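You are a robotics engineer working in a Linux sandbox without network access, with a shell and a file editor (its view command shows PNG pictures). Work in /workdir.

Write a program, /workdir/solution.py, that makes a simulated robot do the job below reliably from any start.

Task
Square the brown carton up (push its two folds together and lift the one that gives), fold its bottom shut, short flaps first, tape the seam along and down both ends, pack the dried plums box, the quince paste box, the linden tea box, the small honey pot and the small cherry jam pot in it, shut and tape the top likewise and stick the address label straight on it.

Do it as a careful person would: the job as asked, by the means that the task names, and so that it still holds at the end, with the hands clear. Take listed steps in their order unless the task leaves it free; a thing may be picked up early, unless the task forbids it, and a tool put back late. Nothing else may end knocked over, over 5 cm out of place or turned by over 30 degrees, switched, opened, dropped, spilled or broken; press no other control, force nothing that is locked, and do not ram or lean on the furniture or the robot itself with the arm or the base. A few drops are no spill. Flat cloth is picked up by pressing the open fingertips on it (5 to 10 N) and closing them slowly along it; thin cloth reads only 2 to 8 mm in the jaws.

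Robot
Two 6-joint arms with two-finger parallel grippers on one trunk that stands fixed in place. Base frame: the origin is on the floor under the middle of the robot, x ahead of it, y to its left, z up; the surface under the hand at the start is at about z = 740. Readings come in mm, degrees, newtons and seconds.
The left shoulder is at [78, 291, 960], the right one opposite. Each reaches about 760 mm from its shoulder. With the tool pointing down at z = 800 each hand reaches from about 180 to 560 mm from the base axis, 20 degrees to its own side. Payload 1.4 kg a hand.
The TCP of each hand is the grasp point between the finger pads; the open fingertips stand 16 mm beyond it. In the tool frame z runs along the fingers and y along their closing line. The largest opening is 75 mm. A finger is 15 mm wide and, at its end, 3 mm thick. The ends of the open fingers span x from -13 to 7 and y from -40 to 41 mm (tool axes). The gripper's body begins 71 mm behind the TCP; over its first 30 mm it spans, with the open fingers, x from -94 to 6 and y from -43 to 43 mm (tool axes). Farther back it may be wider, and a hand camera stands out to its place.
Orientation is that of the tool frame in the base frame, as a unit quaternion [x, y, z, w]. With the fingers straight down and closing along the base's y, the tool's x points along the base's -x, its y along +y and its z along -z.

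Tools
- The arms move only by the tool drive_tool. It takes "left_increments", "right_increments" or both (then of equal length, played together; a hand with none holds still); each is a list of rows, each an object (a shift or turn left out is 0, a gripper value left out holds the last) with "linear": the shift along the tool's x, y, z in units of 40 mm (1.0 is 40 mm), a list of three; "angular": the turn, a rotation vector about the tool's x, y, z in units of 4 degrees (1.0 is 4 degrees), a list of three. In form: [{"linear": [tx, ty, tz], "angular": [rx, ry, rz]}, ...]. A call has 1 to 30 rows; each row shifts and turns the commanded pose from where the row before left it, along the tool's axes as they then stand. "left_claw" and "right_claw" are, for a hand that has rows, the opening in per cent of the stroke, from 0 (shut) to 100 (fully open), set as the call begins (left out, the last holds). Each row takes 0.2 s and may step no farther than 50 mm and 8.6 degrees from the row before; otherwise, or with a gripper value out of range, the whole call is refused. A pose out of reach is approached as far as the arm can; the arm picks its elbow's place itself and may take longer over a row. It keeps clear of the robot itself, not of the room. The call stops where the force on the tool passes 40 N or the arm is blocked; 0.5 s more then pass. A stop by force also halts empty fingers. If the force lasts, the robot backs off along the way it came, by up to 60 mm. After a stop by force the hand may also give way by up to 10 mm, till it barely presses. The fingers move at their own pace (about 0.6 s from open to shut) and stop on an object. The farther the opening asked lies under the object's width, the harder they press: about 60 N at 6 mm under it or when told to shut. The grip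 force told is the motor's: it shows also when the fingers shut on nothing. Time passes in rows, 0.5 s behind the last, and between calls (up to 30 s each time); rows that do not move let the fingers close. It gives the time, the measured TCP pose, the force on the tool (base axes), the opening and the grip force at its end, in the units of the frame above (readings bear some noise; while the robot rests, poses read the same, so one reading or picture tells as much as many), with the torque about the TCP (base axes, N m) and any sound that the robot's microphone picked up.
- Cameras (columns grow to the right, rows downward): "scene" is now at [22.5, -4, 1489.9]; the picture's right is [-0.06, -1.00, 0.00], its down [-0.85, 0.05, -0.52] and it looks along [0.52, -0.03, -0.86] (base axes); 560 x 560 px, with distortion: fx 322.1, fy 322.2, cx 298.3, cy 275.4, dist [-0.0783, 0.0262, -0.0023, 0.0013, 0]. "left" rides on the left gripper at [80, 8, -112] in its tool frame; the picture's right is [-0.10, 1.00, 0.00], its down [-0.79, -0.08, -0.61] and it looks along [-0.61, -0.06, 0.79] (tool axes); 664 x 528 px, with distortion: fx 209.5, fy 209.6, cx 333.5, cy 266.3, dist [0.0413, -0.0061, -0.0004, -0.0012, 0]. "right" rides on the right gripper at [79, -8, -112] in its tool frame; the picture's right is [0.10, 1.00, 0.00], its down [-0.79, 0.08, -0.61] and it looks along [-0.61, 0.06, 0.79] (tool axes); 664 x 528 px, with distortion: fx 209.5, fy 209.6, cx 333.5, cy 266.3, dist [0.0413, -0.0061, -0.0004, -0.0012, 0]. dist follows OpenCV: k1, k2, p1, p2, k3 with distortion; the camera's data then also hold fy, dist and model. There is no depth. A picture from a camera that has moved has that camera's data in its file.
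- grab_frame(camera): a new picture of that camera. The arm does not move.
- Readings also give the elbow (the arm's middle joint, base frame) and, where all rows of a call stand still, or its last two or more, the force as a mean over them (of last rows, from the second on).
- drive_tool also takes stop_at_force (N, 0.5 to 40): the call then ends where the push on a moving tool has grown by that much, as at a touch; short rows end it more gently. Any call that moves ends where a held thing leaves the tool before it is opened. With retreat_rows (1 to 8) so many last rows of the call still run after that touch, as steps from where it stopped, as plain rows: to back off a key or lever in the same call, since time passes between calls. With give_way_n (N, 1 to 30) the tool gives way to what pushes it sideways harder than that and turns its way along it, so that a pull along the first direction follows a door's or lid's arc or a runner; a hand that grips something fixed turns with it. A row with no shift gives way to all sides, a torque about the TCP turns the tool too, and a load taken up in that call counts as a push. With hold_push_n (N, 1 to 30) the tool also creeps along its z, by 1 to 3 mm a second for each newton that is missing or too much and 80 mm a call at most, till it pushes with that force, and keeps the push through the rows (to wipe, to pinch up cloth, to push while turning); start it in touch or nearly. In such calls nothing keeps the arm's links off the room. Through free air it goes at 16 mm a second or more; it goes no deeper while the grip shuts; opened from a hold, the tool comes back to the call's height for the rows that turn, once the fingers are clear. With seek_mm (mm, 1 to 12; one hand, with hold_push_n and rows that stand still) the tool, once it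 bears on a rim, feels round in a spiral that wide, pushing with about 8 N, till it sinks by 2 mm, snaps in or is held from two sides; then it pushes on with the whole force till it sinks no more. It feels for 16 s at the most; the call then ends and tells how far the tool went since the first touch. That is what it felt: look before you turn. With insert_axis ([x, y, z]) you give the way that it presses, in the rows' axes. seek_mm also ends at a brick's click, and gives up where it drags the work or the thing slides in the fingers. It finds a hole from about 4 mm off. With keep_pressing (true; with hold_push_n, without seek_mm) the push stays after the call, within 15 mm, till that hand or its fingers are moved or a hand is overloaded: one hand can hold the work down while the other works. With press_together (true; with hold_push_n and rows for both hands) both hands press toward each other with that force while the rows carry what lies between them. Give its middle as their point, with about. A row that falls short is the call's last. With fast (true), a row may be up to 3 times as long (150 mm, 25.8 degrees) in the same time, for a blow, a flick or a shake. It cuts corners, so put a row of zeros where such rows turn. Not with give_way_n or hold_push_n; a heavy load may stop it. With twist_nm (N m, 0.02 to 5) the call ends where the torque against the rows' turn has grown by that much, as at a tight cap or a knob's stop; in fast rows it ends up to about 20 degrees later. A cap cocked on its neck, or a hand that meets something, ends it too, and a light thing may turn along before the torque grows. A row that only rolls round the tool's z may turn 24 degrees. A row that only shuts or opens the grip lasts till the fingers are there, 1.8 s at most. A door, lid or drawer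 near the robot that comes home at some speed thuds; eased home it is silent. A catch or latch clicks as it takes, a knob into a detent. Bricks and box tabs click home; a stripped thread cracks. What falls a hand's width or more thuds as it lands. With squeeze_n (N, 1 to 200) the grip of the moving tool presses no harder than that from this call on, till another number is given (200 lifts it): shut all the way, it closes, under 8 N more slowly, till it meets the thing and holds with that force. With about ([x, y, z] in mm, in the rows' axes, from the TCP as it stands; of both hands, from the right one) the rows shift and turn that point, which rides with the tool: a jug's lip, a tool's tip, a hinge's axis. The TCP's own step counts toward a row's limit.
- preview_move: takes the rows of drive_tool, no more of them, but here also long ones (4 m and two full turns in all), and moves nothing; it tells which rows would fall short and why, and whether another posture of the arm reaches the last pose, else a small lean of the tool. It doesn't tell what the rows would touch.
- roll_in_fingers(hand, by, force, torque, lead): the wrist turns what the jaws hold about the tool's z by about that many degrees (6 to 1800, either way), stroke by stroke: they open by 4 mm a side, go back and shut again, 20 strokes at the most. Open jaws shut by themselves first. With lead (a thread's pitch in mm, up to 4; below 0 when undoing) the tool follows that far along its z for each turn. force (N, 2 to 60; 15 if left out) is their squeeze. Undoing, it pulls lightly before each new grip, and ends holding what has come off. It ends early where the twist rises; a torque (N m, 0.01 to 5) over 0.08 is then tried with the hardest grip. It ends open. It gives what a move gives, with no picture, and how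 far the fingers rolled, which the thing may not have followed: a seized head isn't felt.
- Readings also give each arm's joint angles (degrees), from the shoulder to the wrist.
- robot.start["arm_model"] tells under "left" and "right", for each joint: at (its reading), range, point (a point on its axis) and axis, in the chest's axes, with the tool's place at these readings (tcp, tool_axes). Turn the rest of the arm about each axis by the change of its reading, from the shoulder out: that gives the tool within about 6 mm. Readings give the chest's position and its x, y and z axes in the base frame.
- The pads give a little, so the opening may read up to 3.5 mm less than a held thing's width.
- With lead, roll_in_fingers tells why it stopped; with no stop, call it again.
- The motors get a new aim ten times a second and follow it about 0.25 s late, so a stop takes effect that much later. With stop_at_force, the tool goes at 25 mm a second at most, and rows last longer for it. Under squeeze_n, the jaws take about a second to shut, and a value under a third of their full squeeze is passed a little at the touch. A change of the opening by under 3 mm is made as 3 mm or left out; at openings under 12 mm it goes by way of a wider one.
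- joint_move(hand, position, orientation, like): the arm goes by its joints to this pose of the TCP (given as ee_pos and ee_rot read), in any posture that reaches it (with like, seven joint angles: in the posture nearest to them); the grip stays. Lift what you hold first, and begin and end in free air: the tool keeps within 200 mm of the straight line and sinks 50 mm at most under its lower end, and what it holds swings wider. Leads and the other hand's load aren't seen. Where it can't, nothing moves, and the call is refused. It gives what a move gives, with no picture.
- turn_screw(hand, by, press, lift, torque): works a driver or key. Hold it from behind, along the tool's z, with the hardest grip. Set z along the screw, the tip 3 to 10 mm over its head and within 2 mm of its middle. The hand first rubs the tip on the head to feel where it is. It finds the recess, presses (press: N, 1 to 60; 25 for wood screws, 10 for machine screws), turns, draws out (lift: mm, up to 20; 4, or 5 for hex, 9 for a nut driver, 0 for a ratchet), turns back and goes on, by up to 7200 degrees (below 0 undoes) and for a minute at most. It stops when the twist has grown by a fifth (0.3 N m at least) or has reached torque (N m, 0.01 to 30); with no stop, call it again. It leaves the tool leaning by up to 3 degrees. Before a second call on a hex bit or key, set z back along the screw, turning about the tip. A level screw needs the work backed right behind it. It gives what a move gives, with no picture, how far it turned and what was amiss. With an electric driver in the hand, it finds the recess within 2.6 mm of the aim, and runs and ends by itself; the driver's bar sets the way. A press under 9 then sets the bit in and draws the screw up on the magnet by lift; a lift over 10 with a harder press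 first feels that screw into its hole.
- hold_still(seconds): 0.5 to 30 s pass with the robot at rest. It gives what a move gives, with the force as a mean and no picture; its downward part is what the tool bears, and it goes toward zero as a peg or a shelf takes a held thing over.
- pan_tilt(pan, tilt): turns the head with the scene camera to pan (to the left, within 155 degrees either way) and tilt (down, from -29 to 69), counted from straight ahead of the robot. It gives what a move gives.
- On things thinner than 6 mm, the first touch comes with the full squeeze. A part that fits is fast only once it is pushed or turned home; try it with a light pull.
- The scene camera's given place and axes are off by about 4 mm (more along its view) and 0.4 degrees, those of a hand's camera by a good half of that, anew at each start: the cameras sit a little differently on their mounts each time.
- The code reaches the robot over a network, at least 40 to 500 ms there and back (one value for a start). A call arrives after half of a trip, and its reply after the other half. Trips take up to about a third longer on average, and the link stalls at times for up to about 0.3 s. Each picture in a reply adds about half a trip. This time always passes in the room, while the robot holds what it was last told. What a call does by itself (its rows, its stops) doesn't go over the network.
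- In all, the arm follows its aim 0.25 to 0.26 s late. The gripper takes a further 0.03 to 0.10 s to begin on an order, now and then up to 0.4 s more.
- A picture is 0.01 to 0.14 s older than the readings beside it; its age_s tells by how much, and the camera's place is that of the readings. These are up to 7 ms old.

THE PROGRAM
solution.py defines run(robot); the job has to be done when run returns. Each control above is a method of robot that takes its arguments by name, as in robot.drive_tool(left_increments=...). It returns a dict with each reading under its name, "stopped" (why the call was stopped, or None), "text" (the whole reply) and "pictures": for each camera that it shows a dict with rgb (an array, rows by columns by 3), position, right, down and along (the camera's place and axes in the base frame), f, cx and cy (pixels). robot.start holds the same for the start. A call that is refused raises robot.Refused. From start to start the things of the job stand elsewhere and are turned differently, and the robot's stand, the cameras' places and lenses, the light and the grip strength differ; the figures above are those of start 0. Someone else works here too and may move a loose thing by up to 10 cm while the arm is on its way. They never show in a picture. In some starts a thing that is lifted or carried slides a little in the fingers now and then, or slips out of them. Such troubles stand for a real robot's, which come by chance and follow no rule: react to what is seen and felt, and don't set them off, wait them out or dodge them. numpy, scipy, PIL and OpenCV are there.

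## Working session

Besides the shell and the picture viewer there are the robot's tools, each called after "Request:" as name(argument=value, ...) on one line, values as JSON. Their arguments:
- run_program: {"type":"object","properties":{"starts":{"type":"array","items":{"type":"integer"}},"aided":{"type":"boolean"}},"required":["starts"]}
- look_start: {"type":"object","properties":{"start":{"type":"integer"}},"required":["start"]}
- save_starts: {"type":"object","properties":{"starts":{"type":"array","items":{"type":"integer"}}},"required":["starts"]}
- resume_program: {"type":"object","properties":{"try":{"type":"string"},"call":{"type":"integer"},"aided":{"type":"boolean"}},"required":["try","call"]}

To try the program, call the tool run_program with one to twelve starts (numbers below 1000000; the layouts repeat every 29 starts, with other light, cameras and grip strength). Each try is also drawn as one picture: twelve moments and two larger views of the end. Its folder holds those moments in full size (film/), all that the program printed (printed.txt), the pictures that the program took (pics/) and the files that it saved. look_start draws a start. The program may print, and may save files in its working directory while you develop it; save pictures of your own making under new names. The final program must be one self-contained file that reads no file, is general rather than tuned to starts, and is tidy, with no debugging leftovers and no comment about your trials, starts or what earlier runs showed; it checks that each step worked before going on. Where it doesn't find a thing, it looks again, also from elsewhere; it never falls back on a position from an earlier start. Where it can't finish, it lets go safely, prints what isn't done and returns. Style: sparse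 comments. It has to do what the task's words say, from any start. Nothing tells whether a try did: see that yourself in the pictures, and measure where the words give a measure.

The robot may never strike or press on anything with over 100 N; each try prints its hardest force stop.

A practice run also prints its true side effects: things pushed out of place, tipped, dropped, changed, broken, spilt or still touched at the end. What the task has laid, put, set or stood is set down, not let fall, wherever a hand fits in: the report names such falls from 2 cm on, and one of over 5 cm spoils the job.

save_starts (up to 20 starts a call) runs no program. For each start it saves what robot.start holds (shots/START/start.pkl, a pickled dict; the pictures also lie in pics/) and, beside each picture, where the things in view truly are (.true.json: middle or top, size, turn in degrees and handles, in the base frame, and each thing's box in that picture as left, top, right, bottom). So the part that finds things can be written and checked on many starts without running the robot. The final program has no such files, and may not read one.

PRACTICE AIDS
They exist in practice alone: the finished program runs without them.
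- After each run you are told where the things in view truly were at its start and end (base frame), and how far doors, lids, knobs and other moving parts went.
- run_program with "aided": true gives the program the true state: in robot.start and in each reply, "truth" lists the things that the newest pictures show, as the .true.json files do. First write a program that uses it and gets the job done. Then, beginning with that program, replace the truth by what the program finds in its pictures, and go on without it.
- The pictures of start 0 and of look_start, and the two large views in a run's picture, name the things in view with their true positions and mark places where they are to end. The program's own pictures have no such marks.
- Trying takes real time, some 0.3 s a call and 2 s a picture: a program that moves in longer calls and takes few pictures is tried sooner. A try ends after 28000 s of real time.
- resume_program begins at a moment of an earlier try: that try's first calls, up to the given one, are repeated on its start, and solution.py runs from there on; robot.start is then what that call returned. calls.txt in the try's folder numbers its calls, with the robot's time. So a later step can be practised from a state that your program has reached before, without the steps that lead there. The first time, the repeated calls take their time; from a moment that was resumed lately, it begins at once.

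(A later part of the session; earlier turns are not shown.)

```bash
cd /workdir && cat src/a_core.py src/b_motion.py
```

```text
import itertools

import cv2
import numpy as np
from scipy import ndimage
from scipy.spatial.transform import Rotation, Slerp

TABLE = 740.0
X, Y, Z = np.eye(3)
SIDES = ('left', 'right')
SIGN = {'left': 1, 'right': -1}
JOINTS = [0, 1, 3, 4, 5, 6]
STIFFNESS = np.array([80., 80, 80, 10, 10, 10])          # N m per radian
UPPER_ARM, FOREARM, HAND_LINK, ELBOW_KINK = 264., 252.2, 74., 13.76
WRIST = np.array([-44., 0, -166.3])                      # where the last two joint axes meet, in the tool frame
DEADBAND = np.array([.22, .9, .72, .7, .8, .58])         # degrees that friction holds a joint back
MOST_BIAS = np.array([2., 2.5, 2.5, 7, 7, 6])
LINK_BALLS = 17


class Trouble(Exception):
    pass


# ---------------------------------------------------------------- geometry

def unit(v):
    return np.asarray(v, float) / np.linalg.norm(v)


def turn(axis, degrees):
    x, y, z = unit(axis)
    c, s = np.cos(np.radians(degrees)), np.sin(np.radians(degrees))
    k = 1 - c
    return np.array([[c + x * x * k, x * y * k - z * s, x * z * k + y * s],
                     [x * y * k + z * s, c + y * y * k, y * z * k - x * s],
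                     [x * z * k - y * s, y * z * k + x * s, c + z * z * k]])


def frame(place=(0, 0, 0), axes=np.eye(3)):
    pose = np.eye(4)
    pose[:3, :3], pose[:3, 3] = axes, place
    return pose


def apply(pose, points):
    return np.asarray(points, float) @ pose[:3, :3].T + pose[:3, 3]


def inverse(pose):
    return frame(-pose[:3, :3].T @ pose[:3, 3], pose[:3, :3].T)


def swing(point, axis, degrees):
    axes = turn(axis, degrees)
    return frame(point - axes @ np.asarray(point, float), axes)


def nudge(pose, step):
    """The pose shifted by step[:3] mm and turned in place by step[3:] degrees, in base axes."""
    return frame(pose[:3, 3] + step[:3], cv2.Rodrigues(np.radians(step[3:]))[0] @ pose[:3, :3])


def gap(a, b):
    """The step that nudges pose a to pose b."""
    spin = Rotation.from_matrix(b[:3, :3] @ a[:3, :3].T).as_rotvec(degrees=True)
    return np.r_[b[:3, 3] - a[:3, 3], spin]


def pointing(along, closing):
    """Tool axes with the fingers along one direction, closing along another."""
    z = unit(along)
    y = unit(closing - z * (z @ closing))
    return np.c_[np.cross(y, z), y, z]


def line(a, b, mm=10., degrees=None):
    step = gap(a, b)
    count = max(1, np.linalg.norm(step[:3]) / mm, np.linalg.norm(step[3:]) / (degrees or min(7, mm / 3)))
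    return [nudge(a, step * t) for t in np.linspace(0, 1, int(np.ceil(count)) + 1)[1:]]


def route(poses, mm=10., degrees=None):
    return [p for a, b in zip(poses, poses[1:]) for p in line(a, b, mm, degrees)]


def wrap(degrees, period=360.):
    return (degrees + period / 2) % period - period / 2


def heading(v):
    return np.degrees(np.arctan2(v[1], v[0]))


def level(degrees):
    return np.array([np.cos(np.radians(degrees)), np.sin(np.radians(degrees)), 0])


DOWN = pointing(-Z, Y)


# ---------------------------------------------------------------- arms

class Arm:
    """One arm. Poses and joint angles are true ones unless they are called read or sent."""

    def __init__(self, start, side):
        model = start['arm_model'][side]
        chest = frame(start['chest position'], Rotation.from_matrix(np.array(start['chest axes']).T).as_matrix())
        self.side = side
        self.zero = np.array(model['at'])[JOINTS]
        self.limits = np.array(model['range'])[JOINTS] + [2, -2]
        self.limits[2, 0] = 22
        self.points = apply(chest, np.array(model['point'])[JOINTS])
        self.axes = np.array([unit(chest[:3, :3] @ a) for a in np.array(model['axis'])[JOINTS]])
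        self.tool = chest @ frame(model['tcp'], Rotation.from_matrix(np.array(model['tool_axes']).T).as_matrix())
        self.offset, self.base, self.busy = np.zeros(6), np.eye(4), False      # offset and base are the calibration
        self.weight, self.middle, self.load = 0., np.zeros(3), np.zeros((0, 4))      # what is held, in the tool frame
        self.read(start)
        self.lens = inverse(self.read_pose) @ camera_pose(start['pictures'][side])
        self.reset()

    def read(self, reply):
        self.read_pose = frame(reply[self.side + '_ee_pos'], Rotation.from_quat(reply[self.side + '_ee_rot']).as_matrix())
        self.read_q = np.array(reply[self.side + '_joint angles'])[JOINTS]
        self.width = reply[self.side + '_gripper_width']

    def reset(self):
        self.sent, self.sent_q = self.read_pose, self.read_q
        self.aim, self.rub, self.lead, self.bias = self.q, np.zeros(6), np.zeros(6), np.zeros(6)
        self.anchored = False

    @property
    def q(self):
        return self.read_q + self.slack(self.read_q)

    @property
    def pose(self):
        return self.forward(self.q) @ inverse(self.nominal(self.read_q)) @ self.read_pose

    @property
    def goal(self):
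        return self.forward(self.aim)

    def links(self, q):
        """Tool pose, joint places and joint axes for one or many sets of joint angles."""
        angles = np.radians(np.asarray(q) - self.zero)
        pose = np.broadcast_to(self.base, (*angles.shape[:-1], 4, 4)).copy()
        axes, place, points, directions = pose[..., :3, :3], pose[..., :3, 3], [], []
        for point, axis, angle in zip(self.points, self.axes, np.moveaxis(angles, -1, 0)):
            points.append(axes @ point + place)
            directions.append(axes @ axis)
            cross, angle = np.cross(np.eye(3), axis), angle[..., None, None]
            axes[:] = axes @ (np.eye(3) + np.sin(angle) * cross + (1 - np.cos(angle)) * (cross @ cross))
            place[:] = points[-1] - axes @ point
        return pose @ self.tool, np.stack(points, -2), np.stack(directions, -2)

    def forward(self, q):
        return self.links(q)[0]

    def nominal(self, q):
        return inverse(self.base) @ self.forward(q)

    def slack(self, q):
        """How far the joints truly stand from their readings: their offsets, and the play and flex under the hand's weight."""
        pose, points, directions = self.links(q)
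        middle = pose[..., None, :3, 3] + pose[..., None, :3, :3] @ [-35, 0, -120]
        torque = (np.cross(middle - points, -Z * .012) * directions).sum(-1)
        return self.offset + .18 * np.tanh(5 * torque) + 1.5 * torque / STIFFNESS

    def balls(self, q):
        """The room that hand, load and arm take, for each row of joint angles."""
        poses, points, directions = self.links(np.reshape(q, (-1, 6)))
        hand = np.vstack([hand_balls(self.width), self.load])
        centres = hand[:, :3] @ poses[:, :3, :3].transpose(0, 2, 1) + poses[:, None, :3, 3]
        wrist = poses[:, :3, 3] + poses[:, :3, :3] @ WRIST
        shoulder, elbow, knuckle = points[:, 1], points[:, 2], points[:, 3]
        side = directions[:, 1] * np.sign(np.cross(Z, wrist - points[:, 0])[:, None] @ directions[:, 1, :, None])[:, 0]
        kink = elbow + (knuckle - elbow) * .056 + np.cross(knuckle - elbow, side) * .231
        motor = np.cross(wrist - knuckle, side) / HAND_LINK * 60
        bones = ((shoulder - Z * 40, elbow, 7), (kink, knuckle, 7), (knuckle + motor * .35, wrist + motor, 3))
        centres = np.concatenate([*[np.linspace(a, b, n, axis=1) for a, b, n in bones], centres], 1)
        radii = np.r_[np.repeat([42., 38, 35], [7, 7, 3]), hand[:, 3]]
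        return np.concatenate([centres, np.broadcast_to(radii[:, None], (len(poses), len(radii), 1))], -1)

    def jacobian(self, q, point=(0, 0, 0)):
        pose, points, directions = self.links(q)
        point = apply(pose, point)
        return pose, np.vstack([np.cross(directions, point - points).T, directions.T])

    def joints(self, poses):
        """Joint angles for many poses, and how many degrees each pose is from the nearest limit."""
        poses = inverse(self.base) @ np.asarray(poses)
        axes = poses[..., :3, :3]
        wrist = poses[..., :3, 3] + axes @ WRIST - self.points[0] * [1, 1, 0]
        pan = np.arctan2(wrist[..., 1], wrist[..., 0])
        out = np.stack([np.cos(pan), np.sin(pan), 0 * pan], -1)
        side = np.cross(Z, out)
        along = axes[..., 2]
        dip = np.arctan2(-along[..., 2], (along * out).sum(-1))
        reach = np.hypot(wrist[..., 0], wrist[..., 1]) - 20 - HAND_LINK * np.cos(dip)
        rise = wrist[..., 2] - self.points[1, 2] + HAND_LINK * np.sin(dip)
        span = np.hypot(reach, rise)
        bend = np.arccos(np.clip((span ** 2 - UPPER_ARM ** 2 - FOREARM ** 2) / (2 * UPPER_ARM * FOREARM), -1, 1))
        shoulder = np.arctan2(reach, rise) - np.arctan2(FOREARM * np.sin(bend), UPPER_ARM + FOREARM * np.cos(bend))
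        below = -out * np.sin(dip)[..., None] - Z * np.cos(dip)[..., None]
        roll = np.arctan2(-(below * axes[..., 1]).sum(-1), (below * axes[..., 0]).sum(-1))
        sway = np.arcsin(np.clip((along * side).sum(-1), -1, 1))
        mirror = -SIGN[self.side]
        q = np.degrees(np.stack([pan * mirror, shoulder, bend, dip - shoulder - bend, -sway * mirror, roll * mirror], -1))
        q = wrap(q + [0, 0, ELBOW_KINK, 90 - ELBOW_KINK, 90, 0])
        read = q - self.offset
        return q, np.minimum(read - self.limits[:, 0], self.limits[:, 1] - read).min(-1)

    def solve(self, poses):
        """Joint angles for a pose or a path, or None where any of it is out of reach."""
        q, room = self.joints(poses)
        return q if room.min() >= 0 else None

    def give(self, q, force, point=(0, 0, 0)):
        """How far the command has to lead the joints to exert a force (and a torque, in N mm) at a point of the tool."""
        return np.degrees(self.jacobian(q, point)[1][:len(force)].T @ force / 1000 / STIFFNESS)

    def correct(self, point=None, normal=None, gain=.7):
        """Adds the joints' error to the command, except for what a surface that the point bears on accounts for."""
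        error = self.aim - self.q
        if normal is not None:
            lever = normal @ self.jacobian(self.q, point)[1][:3]
            error = error - lever / STIFFNESS * (lever @ error) / (lever @ (lever / STIFFNESS))
        self.bias = np.clip(self.bias + gain * error, -MOST_BIAS, MOST_BIAS)

    def rows(self, path, leads):
        """Rows for a joint path; the command runs ahead of each joint by its friction."""
        rows = []
        for q, lead in zip(path, leads):
            self.rub = np.clip(self.rub + (q - self.aim) / .15, -1, 1)
            self.aim, self.lead = q, lead
            if self.weight:
                lead = lead + self.give(q, Z * self.weight, self.middle)
            low, high = (self.limits + [-1.5, 1.5]).T
            self.sent_q = np.clip(q - self.slack(q) + lead + self.bias + self.rub * (DEADBAND + .15 * np.abs(lead)), low, high)
            steps = []
            for pose in line(self.sent, self.nominal(self.sent_q), 48, 8.4):
                step = gap(self.sent, pose).reshape(2, 3) @ self.sent[:3, :3]
                steps.append({'linear': (step[0] / 40).tolist(), 'angular': (step[1] / 4).tolist()})
                self.sent = pose
            rows.append(steps)
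        return rows


def camera_pose(picture):
    axes = np.c_[picture['right'], picture['down'], picture['along']]
    return frame(picture['position'], Rotation.from_matrix(axes).as_matrix())


# ---------------------------------------------------------------- room taken by the arms

def chain(a, b, radius, count):
    return np.c_[np.linspace(a, b, count), np.broadcast_to(radius, count)]


def hand_balls(width):
    """The hand as balls (x, y, z, radius) in the tool frame."""
    parts = [chain([-44, 0, -105], [-44, 0, -185], 32, 4),
             chain([0, 0, -125], [70, 0, -122], 10, 5), chain([83, 0, -118], [83, 0, -118], 24, 1)]
    for y in (-30, -10, 10, 30):
        parts.append(chain([-7, y, -78], [-81, y, -78], 15, 5))
    for z, back, thick in ((13, -9, 3), (4, -14, 6), (-7, -23, 9), (-20, -35, 12), (-36, -57, 17), (-54, -94, 23)):
        r = thick / 2
        for side in (-1, 1):
            y = side * (width / 2 + r)
            parts.append(chain([6 - r, y, z], [back + r, y, z], r, 3 + (z < -30) + (z < -50)))
    return np.vstack(parts)


def box_distance(balls, pose, half):
    reach = np.abs((balls[..., :3] - pose[:3, 3]) @ pose[:3, :3]) - half
    return np.linalg.norm(np.maximum(reach, 0), axis=-1) + np.minimum(reach.max(-1), 0) - balls[..., 3]


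def ball_distance(a, b):
    between = np.linalg.norm(a[..., :, None, :3] - b[..., None, :, :3], axis=-1) - a[..., :, None, 3] - b[..., None, :, 3]
    return between.min((-1, -2))


def block(pose, size):
    return pose, np.asarray(size, float) / 2


BODY = [block(frame([31, 0, 872]), [208, 830, 40]), block(frame([-37, 0, 1200]), [90, 90, 700])]
from a_core import *


# ---------------------------------------------------------------- moving

class Mover:
    """Both arms, and the blocks that free moves keep clear of."""

    def __init__(self, robot):
        self.robot, self.reply = robot, robot.start
        self.arms = {side: Arm(robot.start, side) for side in SIDES}
        self.left, self.right = self.arms['left'], self.arms['right']
        self.blocks = {'table': [block(frame([650, 0, TABLE - 50]), [800, 2000, 100])]}
        self.dice = np.random.default_rng(0)

    def take(self, reply):
        self.reply = reply
        for arm in self.arms.values():
            arm.read(reply)
        return reply

    def wait(self, seconds):
        self.take(self.robot.hold_still(seconds=seconds))

    def other(self, arm):
        return self.right if arm is self.left else self.left

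    def self_room(self, arm, q):
        """The robot keeps clear of itself by its readings."""
        balls = arm.balls(q - arm.offset)
        balls[..., :3] = apply(inverse(arm.base), balls[..., :3])
        body = np.min([box_distance(balls[:, 10:], *b).min(-1) for b in BODY], 0)
        return np.minimum(body - 31, ball_distance(balls[:, LINK_BALLS:], balls[:, :5]) - 15)

    def room(self, arm, q, margin=20, ignore=(), alone=False):
        """For each row of joint angles, the clearance in mm beyond the margins."""
        balls = arm.balls(q)
        room = [self.self_room(arm, q)]
        if not alone:
            other = self.other(arm)
            room.append(ball_distance(balls, other.balls(other.aim)) - 35)
        for name, blocks in self.blocks.items():
            if name not in ignore:
                room += [box_distance(balls, *b).min(-1) - margin for b in blocks]
        return np.min(room, 0)

    def drive(self, paths, leads=None, rest=2, **options):
        """Plays joint paths, one for each arm that moves; False if a force stopped them."""
        count = max(map(len, paths.values())) + rest
        saved = {arm: dict(vars(arm)) for arm in paths}
        steps = {}
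        for arm, path in paths.items():
            lead = (leads or {}).get(arm, [arm.lead])
            steps[arm] = arm.rows(padded(path, count), padded(lead, count))
        rows = {arm: [] for arm in paths}
        for i in range(count):
            longest = max(len(s[i]) for s in steps.values())
            for arm in paths:
                rows[arm] += steps[arm][i] + [{}] * (longest - len(steps[arm][i]))
        count = len(rows[arm])
        for i, part in enumerate(np.array_split(np.arange(count), -(-count // 30))):
            call = {arm.side + '_increments': [rows[arm][k] for k in part] for arm in paths}
            verdict = self.robot.preview_move(**call)['text']
            if 'fall short' in verdict:
                for arm in paths:
                    vars(arm).update(saved[arm])
                    if i:
                        arm.read(self.reply)
                        arm.reset()
                        self.anchor(arm)
                raise Trouble(verdict)
            reply = self.take(self.robot.drive_tool(**call, **options))
            if reply['stopped']:
                for arm in self.arms.values():
                    arm.reset()
                return False
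        return True

    def anchor(self, arm):
        """Makes the robot's commanded pose known again; for a hand in free air."""
        arm.sent = arm.nominal(arm.sent_q)
        spin = Rotation.from_matrix(arm.sent[:3, :3]).as_quat()
        self.take(self.robot.joint_move(hand=arm.side, position=arm.sent[:3, 3].tolist(), orientation=spin.tolist()))
        arm.anchored = True

    def push(self, *moves, **options):
        """Each move is (arm, poses) or (arm, poses, forces that the tool is to exert along them)."""
        paths, leads = {}, {}
        for arm, poses, *forces in moves:
            paths[arm] = arm.solve(poses)
            if paths[arm] is None:
                raise Trouble('the %s hand cannot reach along its path' % arm.side)
            forces = np.asarray(forces[0] if forces else np.zeros(3), float)
            forces = np.broadcast_to(forces, (len(poses), forces.shape[-1]))
            leads[arm] = [arm.give(q, force) for q, force in zip(paths[arm], forces)]
        return self.drive(paths, leads, **options)

    def follow(self, arm, poses, forces=np.zeros(3), point=None, normals=None, step=3):
        """Like push, but a few rows at a time, correcting as it goes."""
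        forces = np.broadcast_to(forces, (len(poses), np.shape(forces)[-1]))
        for i in range(0, len(poses), step):
            last = min(i + step, len(poses)) - 1
            if not self.push((arm, poses[i:i + step], forces[i:i + step]), rest=0):
                return False
            arm.correct(point, None if normals is None else normals[last])
        return True

    def slide(self, arm, *poses, mm=12, **options):
        return self.push((arm, route([arm.goal, *poses], mm)), **options)

    def travel(self, arm, pose, margin=20, ignore=(), pace=6):
        """A free move around the known blocks."""
        goal = arm.solve(pose) if np.ndim(pose) == 2 else np.array(pose, float)
        if goal is None:
            raise Trouble('the %s hand cannot reach a pose' % arm.side)
        ends = np.minimum(self.room(arm, [arm.aim, goal], margin, ignore), 0)

        def free(a, b):
            path = joint_line(a, b, 2.5)
            near = np.linalg.norm(arm.forward(path)[:, None, :3, 3] - arm.forward([arm.aim, goal])[:, :3, 3], axis=-1)
            return (self.room(arm, path, margin, ignore) >= np.minimum(ends - 2 + near / 5, 0).min(-1)).all()

        for stops in self.detours(arm, goal, free):
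            arm.bias = np.zeros(6)
            path = np.vstack([joint_line(a, b, pace) for a, b in zip(stops, stops[1:])])
            if not self.drive({arm: path}, {arm: [np.zeros(6)]}):
                raise Trouble('the %s hand met something on its way' % arm.side)
            if not arm.anchored:
                self.anchor(arm)
            return
        raise Trouble('no free way for the %s hand' % arm.side)

    def detours(self, arm, goal, free):
        start = arm.aim
        if free(start, goal):
            yield [start, goal]
        spread = self.dice.normal(size=(500, 6)) * [14, 18, 20, 22, 15, 20] * self.dice.uniform(.3, 2, (500, 1))
        vias = start + (goal - start) * self.dice.uniform(size=(500, 1)) + spread + [0, -10, -8, 0, 0, 0]
        vias = np.clip(vias, *(arm.limits + arm.offset[:, None] + [3, -3]).T)
        vias = vias[self.room(arm, vias) > 0]
        cost = sum(np.linalg.norm((vias - end) * [1.5, 1.5, 1, .7, .5, .3], axis=1) for end in (start, goal))
        outs, ins = [], []
        for via in vias[np.argsort(cost)]:
            leaves, arrives = free(start, via), free(via, goal)
            if leaves and arrives:
                yield [start, via, goal]
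            outs += [via] * int(leaves)
            ins += [via] * int(arrives)
        for a, b in itertools.product(outs[:20], ins[:20]):
            if free(a, b):
                yield [start, a, b, goal]

    def grip(self, arm, mm, **options):
        self.take(self.robot.drive_tool(**{arm.side + '_increments': [{}], arm.side + '_claw': mm / .75}, **options))
        return arm.width

    def settle(self, arm, mm=1.5, times=4):
        """Takes out what friction and sag have left of the error, in free air."""
        for _ in range(times):
            error = arm.aim - arm.q
            if np.linalg.norm(gap(arm.pose, arm.goal) * [1, 1, 1, 1.5, 1.5, 1.5]) < mm:
                return
            off = np.abs(error) > .12
            turned = off & (arm.rub * error < 0)
            arm.bias = arm.bias + error * (off & ~turned) * .9
            arm.rub = np.where(off, np.sign(error), arm.rub)
            self.drive({arm: [arm.aim]}, rest=1)


def padded(rows, count):
    return list(rows) + [rows[-1]] * (count - len(rows))


def joint_line(a, b, degrees):
    return np.linspace(a, b, int(np.abs((b - a) * [1.3, 1.3, 1, .8, .8, .6]).max() / degrees) + 2)[1:]
```

```bash
cd /workdir && cat src/c_stroke.py src/d_view.py
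```

```text
from b_motion import *


# ---------------------------------------------------------------- choosing how to hold the tool

TIP = np.array([-1., 0, 15])


def attitudes():
    leans = [(0, 0)] + [(lean, way) for lean in range(12, 85, 12) for way in np.arange(0, 360, 360 / round(lean / 2.6))]
    return np.array([turn(level(way), lean) @ DOWN @ turn(Z, roll) for lean, way in leans for roll in range(0, 360, 15)])


ATTITUDES = attitudes()


def place_tool(axes, points, point=TIP):
    poses = np.tile(np.eye(4), (len(axes), 1, 1))
    poses[:, :3, :3], poses[:, :3, 3] = axes, points - axes @ point
    return poses


def stroke_room(mover, arm, poses, blocks, point=TIP, ignore=('carton',)):
    """How good each pose is for touching something at a point of the tool: clearance in mm, capped."""
    q, reach = arm.joints(poses)
    score = np.full(len(poses), -99.)
    good = np.flatnonzero(reach > 2)
    if len(good):
        balls = arm.balls(q[good])
        away = np.linalg.norm(balls[0, :, :3] - apply(poses[good[0]], point), axis=1)
        excused = np.clip(16 - away / 5, 0, None) + 99 * (away < 10)
        near = np.min([(box_distance(balls, *b) + excused).min(-1) for b in blocks], 0)
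        far = mover.room(arm, q[good], 0, ignore, alone=not mover.other(arm).busy)
        score[good] = np.minimum.reduce([near, far + 10, reach[good] * 1.5, np.full(len(good), 22)])
    return q, score


def plan_stroke(mover, arm, keys, point=TIP, ignore=('carton',)):
    """Tool axes for each key (a place for the point, and the blocks about it), turning as little as it can."""
    layers, total = [], None
    for place, blocks in keys:
        q, score = stroke_room(mover, arm, place_tool(ATTITUDES, place, point), blocks, point, ignore)
        best = np.argsort(-score + np.abs(q - [0, 30, 90, 20, 90, 0]) @ [0, .01, .01, .02, .03, .01])[:500]
        best = best[score[best] > -99]
        if not len(best):
            raise Trouble('the %s hand cannot reach a place' % arm.side)
        q, cost = q[best], (22 - score[best]) ** 2 / 10
        back = None
        if layers:
            change = np.linalg.norm((q[:, None] - layers[-1][1]) * [1, 1, 1, 1, 1, .6], axis=-1)
            steps = total + (change / 15) ** 2
            back, cost = steps.argmin(1), cost + steps.min(1)
        layers.append((best, q, back, score[best]))
        total = cost
    pick, axes, scores = total.argmin(), [], []
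    for best, _, back, score in layers[::-1]:
        axes.insert(0, ATTITUDES[best[pick]])
        scores.insert(0, score[pick])
        pick = None if back is None else back[pick]
    return np.array(axes), np.array(scores)


def blend(axes, marks, values):
    return Slerp(marks, Rotation.from_matrix(axes))(np.clip(values, marks[0], marks[-1])).as_matrix()


# ---------------------------------------------------------------- the standing carton

HALF = np.array([111.7, 76.5, 50.5])      # to the middle of the card; x runs along the seam
FLAP, CARD = 75.5, 3.5
SHORT_FLAPS, LONG_FLAPS = ((1, 0), (-1, 0)), ((0, 1), (0, -1))
FLAPS = SHORT_FLAPS + LONG_FLAPS


def flap_frame(box, flap, angle, end=1):
    """At the hinge: x along it, y out of the flap's outer face, z toward its free edge."""
    out = np.array([*flap, 0.])
    hinge = out * HALF + Z * end * (HALF[2] - CARD * abs(flap[0]))
    c, s = np.cos(np.radians(angle)), np.sin(np.radians(angle))
    y, z = out * c + Z * end * s, Z * end * c - out * s
    return box @ frame(hinge, np.c_[np.cross(y, z), y, z])


def panels(box, angles):
    """The walls, down to the table, and then the upper flaps as blocks."""
    walls, flaps = [], []
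    for flap in FLAPS:
        width, hinge = 2 * HALF[abs(flap[0])], flap_frame(box, flap, 0)
        depth = hinge[2, 3] - TABLE
        walls.append(block(hinge @ frame([0, 0, -depth / 2]), [width + CARD, CARD, depth]))
        flaps.append(block(flap_frame(box, flap, angles[flap]) @ frame([0, 0, FLAP / 2]), [width - 7, CARD, FLAP]))
    return walls + flaps


def tube(angle):
    """The carton lying on a long wall, whose middle is the origin, and opened by this angle."""
    rise = turn(X, -angle) @ -Y * 2 * HALF[1]
    a, b = np.array([[0, HALF[0], CARD / 2], [0, -HALF[0], CARD / 2]])
    corners = [a, b, b + rise, a + rise]
    return [block(frame((p + q) / 2, np.c_[X, unit(q - p), np.cross(X, unit(q - p))]), [2 * (HALF[2] + FLAP), np.linalg.norm(q - p), CARD])
            for p, q in zip(corners, corners[1:] + corners[:1])]


def screen(point, normal, thick=16):
    """An upright partition that keeps two hands apart."""
    return block(frame(point + Z * 200, turn(Z, heading(normal))), [thick, 420, 600])


def best_hold(mover, arms, holds, stages, ignore=('carton',), point=np.zeros(3), excuse=30, penalty=0.):
    """The arm and the tool pose, relative to a moving thing, that leave the most room over all its stages.

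    A stage is (pose of the thing, mm that the tool stands back, blocks about it). Parts of the hand within excuse of the point may touch."""
    best = (-np.inf, None, None)
    for arm in arms:
        q, reach = arm.joints(np.array([pose @ holds @ frame(-Z * back) for pose, back, _ in stages]))
        score = np.minimum(reach.min(0) * 1.5, 22) - 99 * (np.abs(np.diff(q, axis=0)).max((0, 2), initial=0) > 90)
        good = np.flatnonzero(score > 3)
        if not len(good):
            continue
        away = np.linalg.norm(hand_balls(arm.width)[:, :3] - point, axis=1) < excuse
        excused = np.r_[np.zeros(LINK_BALLS), away * 99., np.zeros(len(arm.load))]
        for row, (_, _, blocks) in zip(q[:, good], stages):
            balls = arm.balls(row)
            near = [(box_distance(balls, *b) + excused).min(-1) + 8 for b in blocks]
            score[good] = np.min([score[good], mover.room(arm, row, 0, ignore, alone=not mover.other(arm).busy) + 10, *near], 0)
        score = score - penalty - np.abs(q - [0, 30, 90, 20, 90, 0]).mean(0) @ [0, .005, .005, .01, .015, .005]
        pick = good[score[good].argmax()]
        best = max(best, (score[pick], arm, holds[pick]), key=lambda b: b[0])
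    return best


def flap_holds(flap):
    """Pinches of a long flap's ends, in its frame."""
    return np.array([frame([along, 0, radius], turn(Y, slant * np.sign(along)) @ pointing(-Z, Y * flip))
                     for along in (-97, 97) for slant in range(40, 111, 10) for flip in (1, -1) for radius in (58, 46)])
from c_stroke import *


# ---------------------------------------------------------------- pictures

# hue, its spread, weakest and strongest colouring, darkest and lightest
TINTS = {'card': (-24, 24, .24, 1, -2.2, 1), 'red': (3, 16, .65, 9, -2.5, 1), 'orange': (-38, 14, .55, 9, -2, 1),
         'yellow': (-62, 20, .48, 9, -2, 1), 'purple': (50, 22, .42, 9, -2.2, .1), 'green': (-122, 32, .17, 9, -2, .1),
         'white': (30, 55, .09, .3, .12, 9), 'slate': (78, 30, .17, .7, -2.6, -.45), 'table': (0, 999, -1, .1, -.7, .5)}


class View:
    """A picture with its camera's true pose. Colours are log ratios to the table's green: red/green, blue/green, green."""

    def __init__(self, picture, pose, balls=(), green=None):
        self.pose, self.tints = pose, {}
        self.focal, self.middle = np.array([picture['f'], picture['fy']]), np.array([picture['cx'], picture['cy']])
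        self.dist = np.array(picture['dist'], float)
        self.rgb = cv2.GaussianBlur(np.asarray(picture['rgb'], np.float32), (0, 0), .6) + 6
        self.clear = np.ones(self.rgb.shape[:2], np.float32)
        self.hide(balls)
        red, mid, blue = np.log(self.rgb).transpose(2, 0, 1)
        colour = np.dstack([red - mid, blue - mid, mid])
        spots = grid(np.arange(380, 700, 8), np.arange(-500, 500, 8), TABLE)
        seen = self.at(colour, spots)[self.at(self.clear, spots, 0) > .9]
        seen = seen[(seen[:, 0] < 0) & (seen[:, 1] < 0) & (seen[:, :2].sum(1) < -.16) & (seen[:, 2] > 3.9)]
        self.green = np.median(seen, 0) if green is None or len(seen) > 600 else green
        self.colour = (colour - self.green).astype(np.float32)

    def hide(self, balls):
        ring = np.radians(np.arange(0, 360, 30))
        for *centre, radius in balls:
            ray = centre - self.pose[:3, 3]
            if ray @ self.pose[:3, 2] > radius + np.linalg.norm(ray) * .35:
                across = pointing(ray, self.pose[:3, 1] + .1)[:, :2] * (radius + 3 + np.linalg.norm(ray) / 60)
                self.fill(self.clear, centre + np.c_[np.cos(ring), np.sin(ring)] @ across.T, 0)

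    def fill(self, layer, points, value=1):
        corners = np.clip(self.project(points), -3000, 3000) * 16
        cv2.fillConvexPoly(layer, cv2.convexHull(corners.astype(np.int32)), value, shift=4)

    def project(self, points, pose=None):
        pose = self.pose if pose is None else pose
        v = (np.asarray(points, float) - pose[:3, 3]) @ pose[:3, :3]
        x, y = np.moveaxis(v[..., :2] / np.maximum(v[..., 2:], 1e-3), -1, 0)
        k1, k2, p1, p2, k3 = self.dist
        r = np.minimum(x * x + y * y, 5)
        bent = np.stack([x * k + 2 * p1 * x * y + p2 * (r + 2 * x * x), y * k + 2 * p2 * x * y + p1 * (r + 2 * y * y)], -1)
        return bent * self.focal + self.middle

    def read(self, layer, pixels, outside=np.nan):
        flat = np.clip(pixels, -9, 9999).astype(np.float32).reshape(-1, 2)
        rows = np.pad(flat, ((0, 1024 - len(flat) % 1024), (0, 0))).reshape(-1, 1024, 2)
        values = cv2.remap(layer, rows, None, cv2.INTER_LINEAR, borderValue=(outside,) * 4)
        return values.reshape(-1, *layer.shape[2:])[:len(flat)].reshape(*pixels.shape[:-1], *layer.shape[2:])

    def at(self, layer, points, outside=np.nan):
        return self.read(layer, self.project(points), outside)

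    def ground(self, pixels, height=TABLE):
        lens = np.array([[self.focal[0], 0, self.middle[0]], [0, self.focal[1], self.middle[1]], [0, 0, 1]])
        flat = cv2.undistortPoints(np.reshape(pixels, (-1, 1, 2)).astype(float), lens, self.dist)[:, 0]
        rays = np.c_[flat, np.ones(len(flat))] @ self.pose[:3, :3].T
        return self.pose[:3, 3] + rays * ((height - self.pose[2, 3]) / np.minimum(rays[:, 2], -1e-3))[:, None]

    def tint(self, name):
        """For each pixel, from 0 to 1, whether it has this colour."""
        if name == 'any':
            return 1 - self.tint('table')
        if name not in self.tints:
            hue, spread, weakest, strongest, darkest, lightest = TINTS[name]
            red, blue, light = self.colour.transpose(2, 0, 1)
            strength, off = np.hypot(red, blue), np.abs(wrap(np.degrees(np.arctan2(blue, red)) - hue))
            tests = (spread - off) / 8, (strength - weakest) / .06, (strongest - strength) / .06, (light - darkest) / .2, (lightest - light) / .2
            self.tints[name] = np.clip(np.min(tests, 0) + .5, 0, 1).astype(np.float32)
        return self.tints[name]

    def cover(self, blocks):
        layer = np.zeros_like(self.clear)
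        for pose, half in blocks:
            self.fill(layer, apply(pose, HULL * half))
        return layer


def stand(x, y, yaw, z=TABLE):
    return frame([x, y, z], turn(Z, yaw))


def spot(pose):
    return np.array([*pose[:2, 3], heading(pose[:3, 0])])


def moved(pose, blocks):
    return [(pose @ place, half) for place, half in blocks]


def grid(*axes):
    return np.stack(np.meshgrid(*axes, indexing='ij'), -1).astype(float).squeeze()


HULL = grid(*[[-1, 0, 1]] * 3).reshape(-1, 3)


# ---------------------------------------------------------------- fitting blocks to pictures

def struck(blocks, eye, targets, depth):
    """Whether the rays from the eye toward the targets meet a block within so many times their length."""
    hit = np.zeros(len(targets), bool)
    for pose, half in blocks:
        axes = np.linalg.inv(pose[:3, :3]).T
        start, rays = (eye - pose[:3, 3]) @ axes, (targets - eye) @ axes + 1e-9
        ends = np.array([-half - start, half - start])[:, None] / rays
        enter, leave = ends.min(0).max(1), ends.max(0).min(1)
        hit |= (enter < leave) & (enter < depth) & (leave > 0)
    return hit


def outline(blocks, eye, step):
    """Points on the blocks' visible contours: place, direction, outward normal, block, and whether only background lies beyond."""
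    rows = []
    for index, (pose, half) in enumerate(blocks):
        seen = np.linalg.solve(pose[:3, :3], eye - pose[:3, 3])
        for k, a, b in itertools.product(np.flatnonzero(half > 4), (-1, 1), (-1, 1)):
            i, j = (k + 1) % 3, (k + 2) % 3
            if (a * seen[i] > half[i]) != (b * seen[j] > half[j]):
                count = max(1, int(2 * half[k] / step))
                corner = a * half[i] * pose[:3, i] + b * half[j] * pose[:3, j]
                normal = unit(np.cross(pose[:3, k], pose[:3, 3] + corner - eye))
                normal *= np.sign(normal @ (a * pose[:3, i] + b * pose[:3, j]))
                places = pose[:3, 3] + corner + np.outer((np.arange(count) + .5) / count * 2 - 1, half[k] * pose[:3, k])
                rows.append(np.c_[places, np.tile([*pose[:3, k], *normal, index], (count, 1))])
    rows = np.vstack(rows)
    rows = rows[~struck(blocks, eye, rows[:, :3] + rows[:, 6:9] * .4, 1.008)]
    places, normals = rows[:, :3], rows[:, 6:9]
    free = ~np.any([struck(blocks, eye, places + normals * out, np.inf) for out in (.4, 4, 8)], 0)
    return places, rows[:, 3:6], normals, rows[:, 9].astype(int), free


def stretched(blocks):
    return np.array([pose * np.r_[half, 1] for pose, half in blocks])


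def find_edges(view, blocks, tint, reach, step=8, inner=False):
    """Looks across the contours for the picture's edges. Returns block, place in it, pixel and normal of each, and the share found."""
    places, along, out, owner, free = outline(blocks, view.pose[:3, 3], step)
    pixels = view.project(places)
    normals = (view.project(places + along) - pixels) @ [[0, 1], [-1, 0]]
    normals /= np.linalg.norm(normals, axis=1, keepdims=True) + 1e-9
    normals *= np.sign(((view.project(places + out) - pixels) * normals).sum(1, keepdims=True))
    shifts = np.arange(-reach - 2.5, reach + 2.6, .5)
    spots = pixels[:, None] + shifts[:, None] * normals[:, None]
    member, rgb = view.read(view.tint(tint), spots, 0), view.read(view.rgb, spots, 0)
    clear = ndimage.minimum_filter1d(view.read(view.clear, spots, 0), 11)[:, 5:-5] > .9
    change = rgb[:, 6:-4] - rgb[:, 4:-6]
    inside, beyond = np.maximum(member[:, :-10], member[:, 2:-8]), member[:, 10:]
    contrast = np.linalg.norm(change, axis=-1)
    rim = (inside > .5) & (beyond < .5)
    hue = np.linalg.norm(change - change.mean(-1, keepdims=True), axis=-1)
    strength = np.where(free[:, None], rim * (hue + contrast * .1) * 4, inner * (inside > .5) * contrast) * clear
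    best = (strength * (1 - .3 * (shifts[5:-5] / reach) ** 2)).argmax(1)
    top = strength[np.arange(len(best)), best]
    weights = np.clip(strength - top[:, None] * .6, 0, None) * (np.abs(np.arange(strength.shape[1]) - best[:, None]) <= 3)
    pixels = pixels + normals * (weights @ shifts[5:-5] / (weights.sum(1) + 1e-9))[:, None]
    visible = clear[:, int(2 * reach)] & ((places - view.pose[:3, 3]) @ view.pose[:3, 2] > 20)
    found = (top > 8) & visible
    local = np.einsum('nij,nj->ni', np.linalg.inv(stretched(blocks))[owner, :3], np.c_[places, np.ones(len(places))])
    return owner[found], local[found], pixels[found], normals[found], (found & free).sum() / ((visible & free).sum() + 3)


def fit(views, model, guess, spread, tint, reaches=(10, 6, 4, 3, 2), cameras=None, worth=40, **options):
    """Adjusts the values from which model makes blocks (and cameras the views' poses). Also gives the share of the outline that matches."""
    guess = np.array(guess, float)
    values, spread = guess.copy(), np.broadcast_to(spread, guess.shape)

    def errors(values):
        poses = stretched(model(values))
        parts = []
        for view, camera, (owner, local, pixels, normals, _) in zip(views, cameras(values) if cameras else [None] * len(views), edges):
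            places = np.einsum('nij,nj->ni', poses[owner, :3, :3], local) + poses[owner, :3, 3]
            parts.append(((view.project(places, camera) - pixels) * normals).sum(1))
        return np.concatenate(parts)

    for reach in reaches:
        edges = [find_edges(view, model(values), tint, reach, **options) for view in views]
        counts = [len(found[0]) for found in edges]
        trust = np.repeat(np.minimum(1, worth / (np.array(counts) + 1)), counts) / max(.7, reach / 4) ** 2
        error = errors(values)
        slopes = np.transpose([errors(values + step) - error for step in np.diag(spread / 100)]) * 100
        change, pull = np.zeros(len(values)), (values - guess) / spread
        for scale in (.6, .35, .25):
            weighted = slopes.T * trust / (1 + ((error + slopes @ change) / max(.7, reach * scale)) ** 2) ** 2
            change = -np.linalg.solve(weighted @ slopes + np.eye(len(values)), weighted @ error + pull)
        values = values + change * spread
        for view, camera in zip(views, cameras(values) if cameras else ()):
            view.pose = camera
    close = np.mean(np.abs(errors(values)) < 1.5) if sum(counts) else 0
    return values, close * np.mean([found[-1] for found in edges])


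def search(view, blocks, tint, middle, spread, step, yaws, beyond=None):
    """The best (match, x, y, yaw) on a grid for blocks on the table: the colour just inside their outline and not just outside."""
    offsets = np.arange(-spread, spread + 1, step)
    shifts, best = grid(offsets, offsets, 0).reshape(-1, 1, 3), (-1, 0, 0, 0)
    member, other = view.tint(tint), view.tint(beyond) if beyond else 1 - view.tint(tint)
    for yaw in yaws:
        places, _, out, _, free = outline(moved(stand(*middle, yaw), blocks), view.pose[:3, 3], max(6, step))
        inner, outer = (view.project(places[free] + out[free] * side * max(4, step * .8) + shifts) for side in (-1, 1))
        clear = view.read(view.clear, inner, 0) * view.read(view.clear, outer, 0)
        match = (view.read(member, inner, 0) * view.read(other, outer, 0) * clear).sum(1) / (.8 * clear.sum(1) + .2 * free.sum() + 1)
        best = max(best, (match.max(), *(middle + shifts[match.argmax(), 0, :2]), yaw))
    return best


def patches(view, tint, least, height, region=None):
    """Middles of the colour's patches of at least so many square mm, on the plane at that height; the largest first."""
    mask = ((view.tint(tint) * view.clear > .5) * (1 if region is None else region)).astype(np.uint8)
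    found = []
    for contour in cv2.findContours(cv2.morphologyEx(mask, cv2.MORPH_CLOSE, np.ones((3, 3))), cv2.RETR_EXTERNAL, cv2.CHAIN_APPROX_NONE)[0]:
        hull = cv2.convexHull(view.ground(contour, height)[:, :2].astype(np.float32))
        moments = cv2.moments(hull)
        if moments['m00'] > least:
            found.append((moments['m00'], np.array([moments['m10'], moments['m01']]) / moments['m00'], hull[:, 0]))
    return sorted(found, key=lambda patch: -patch[0])
```

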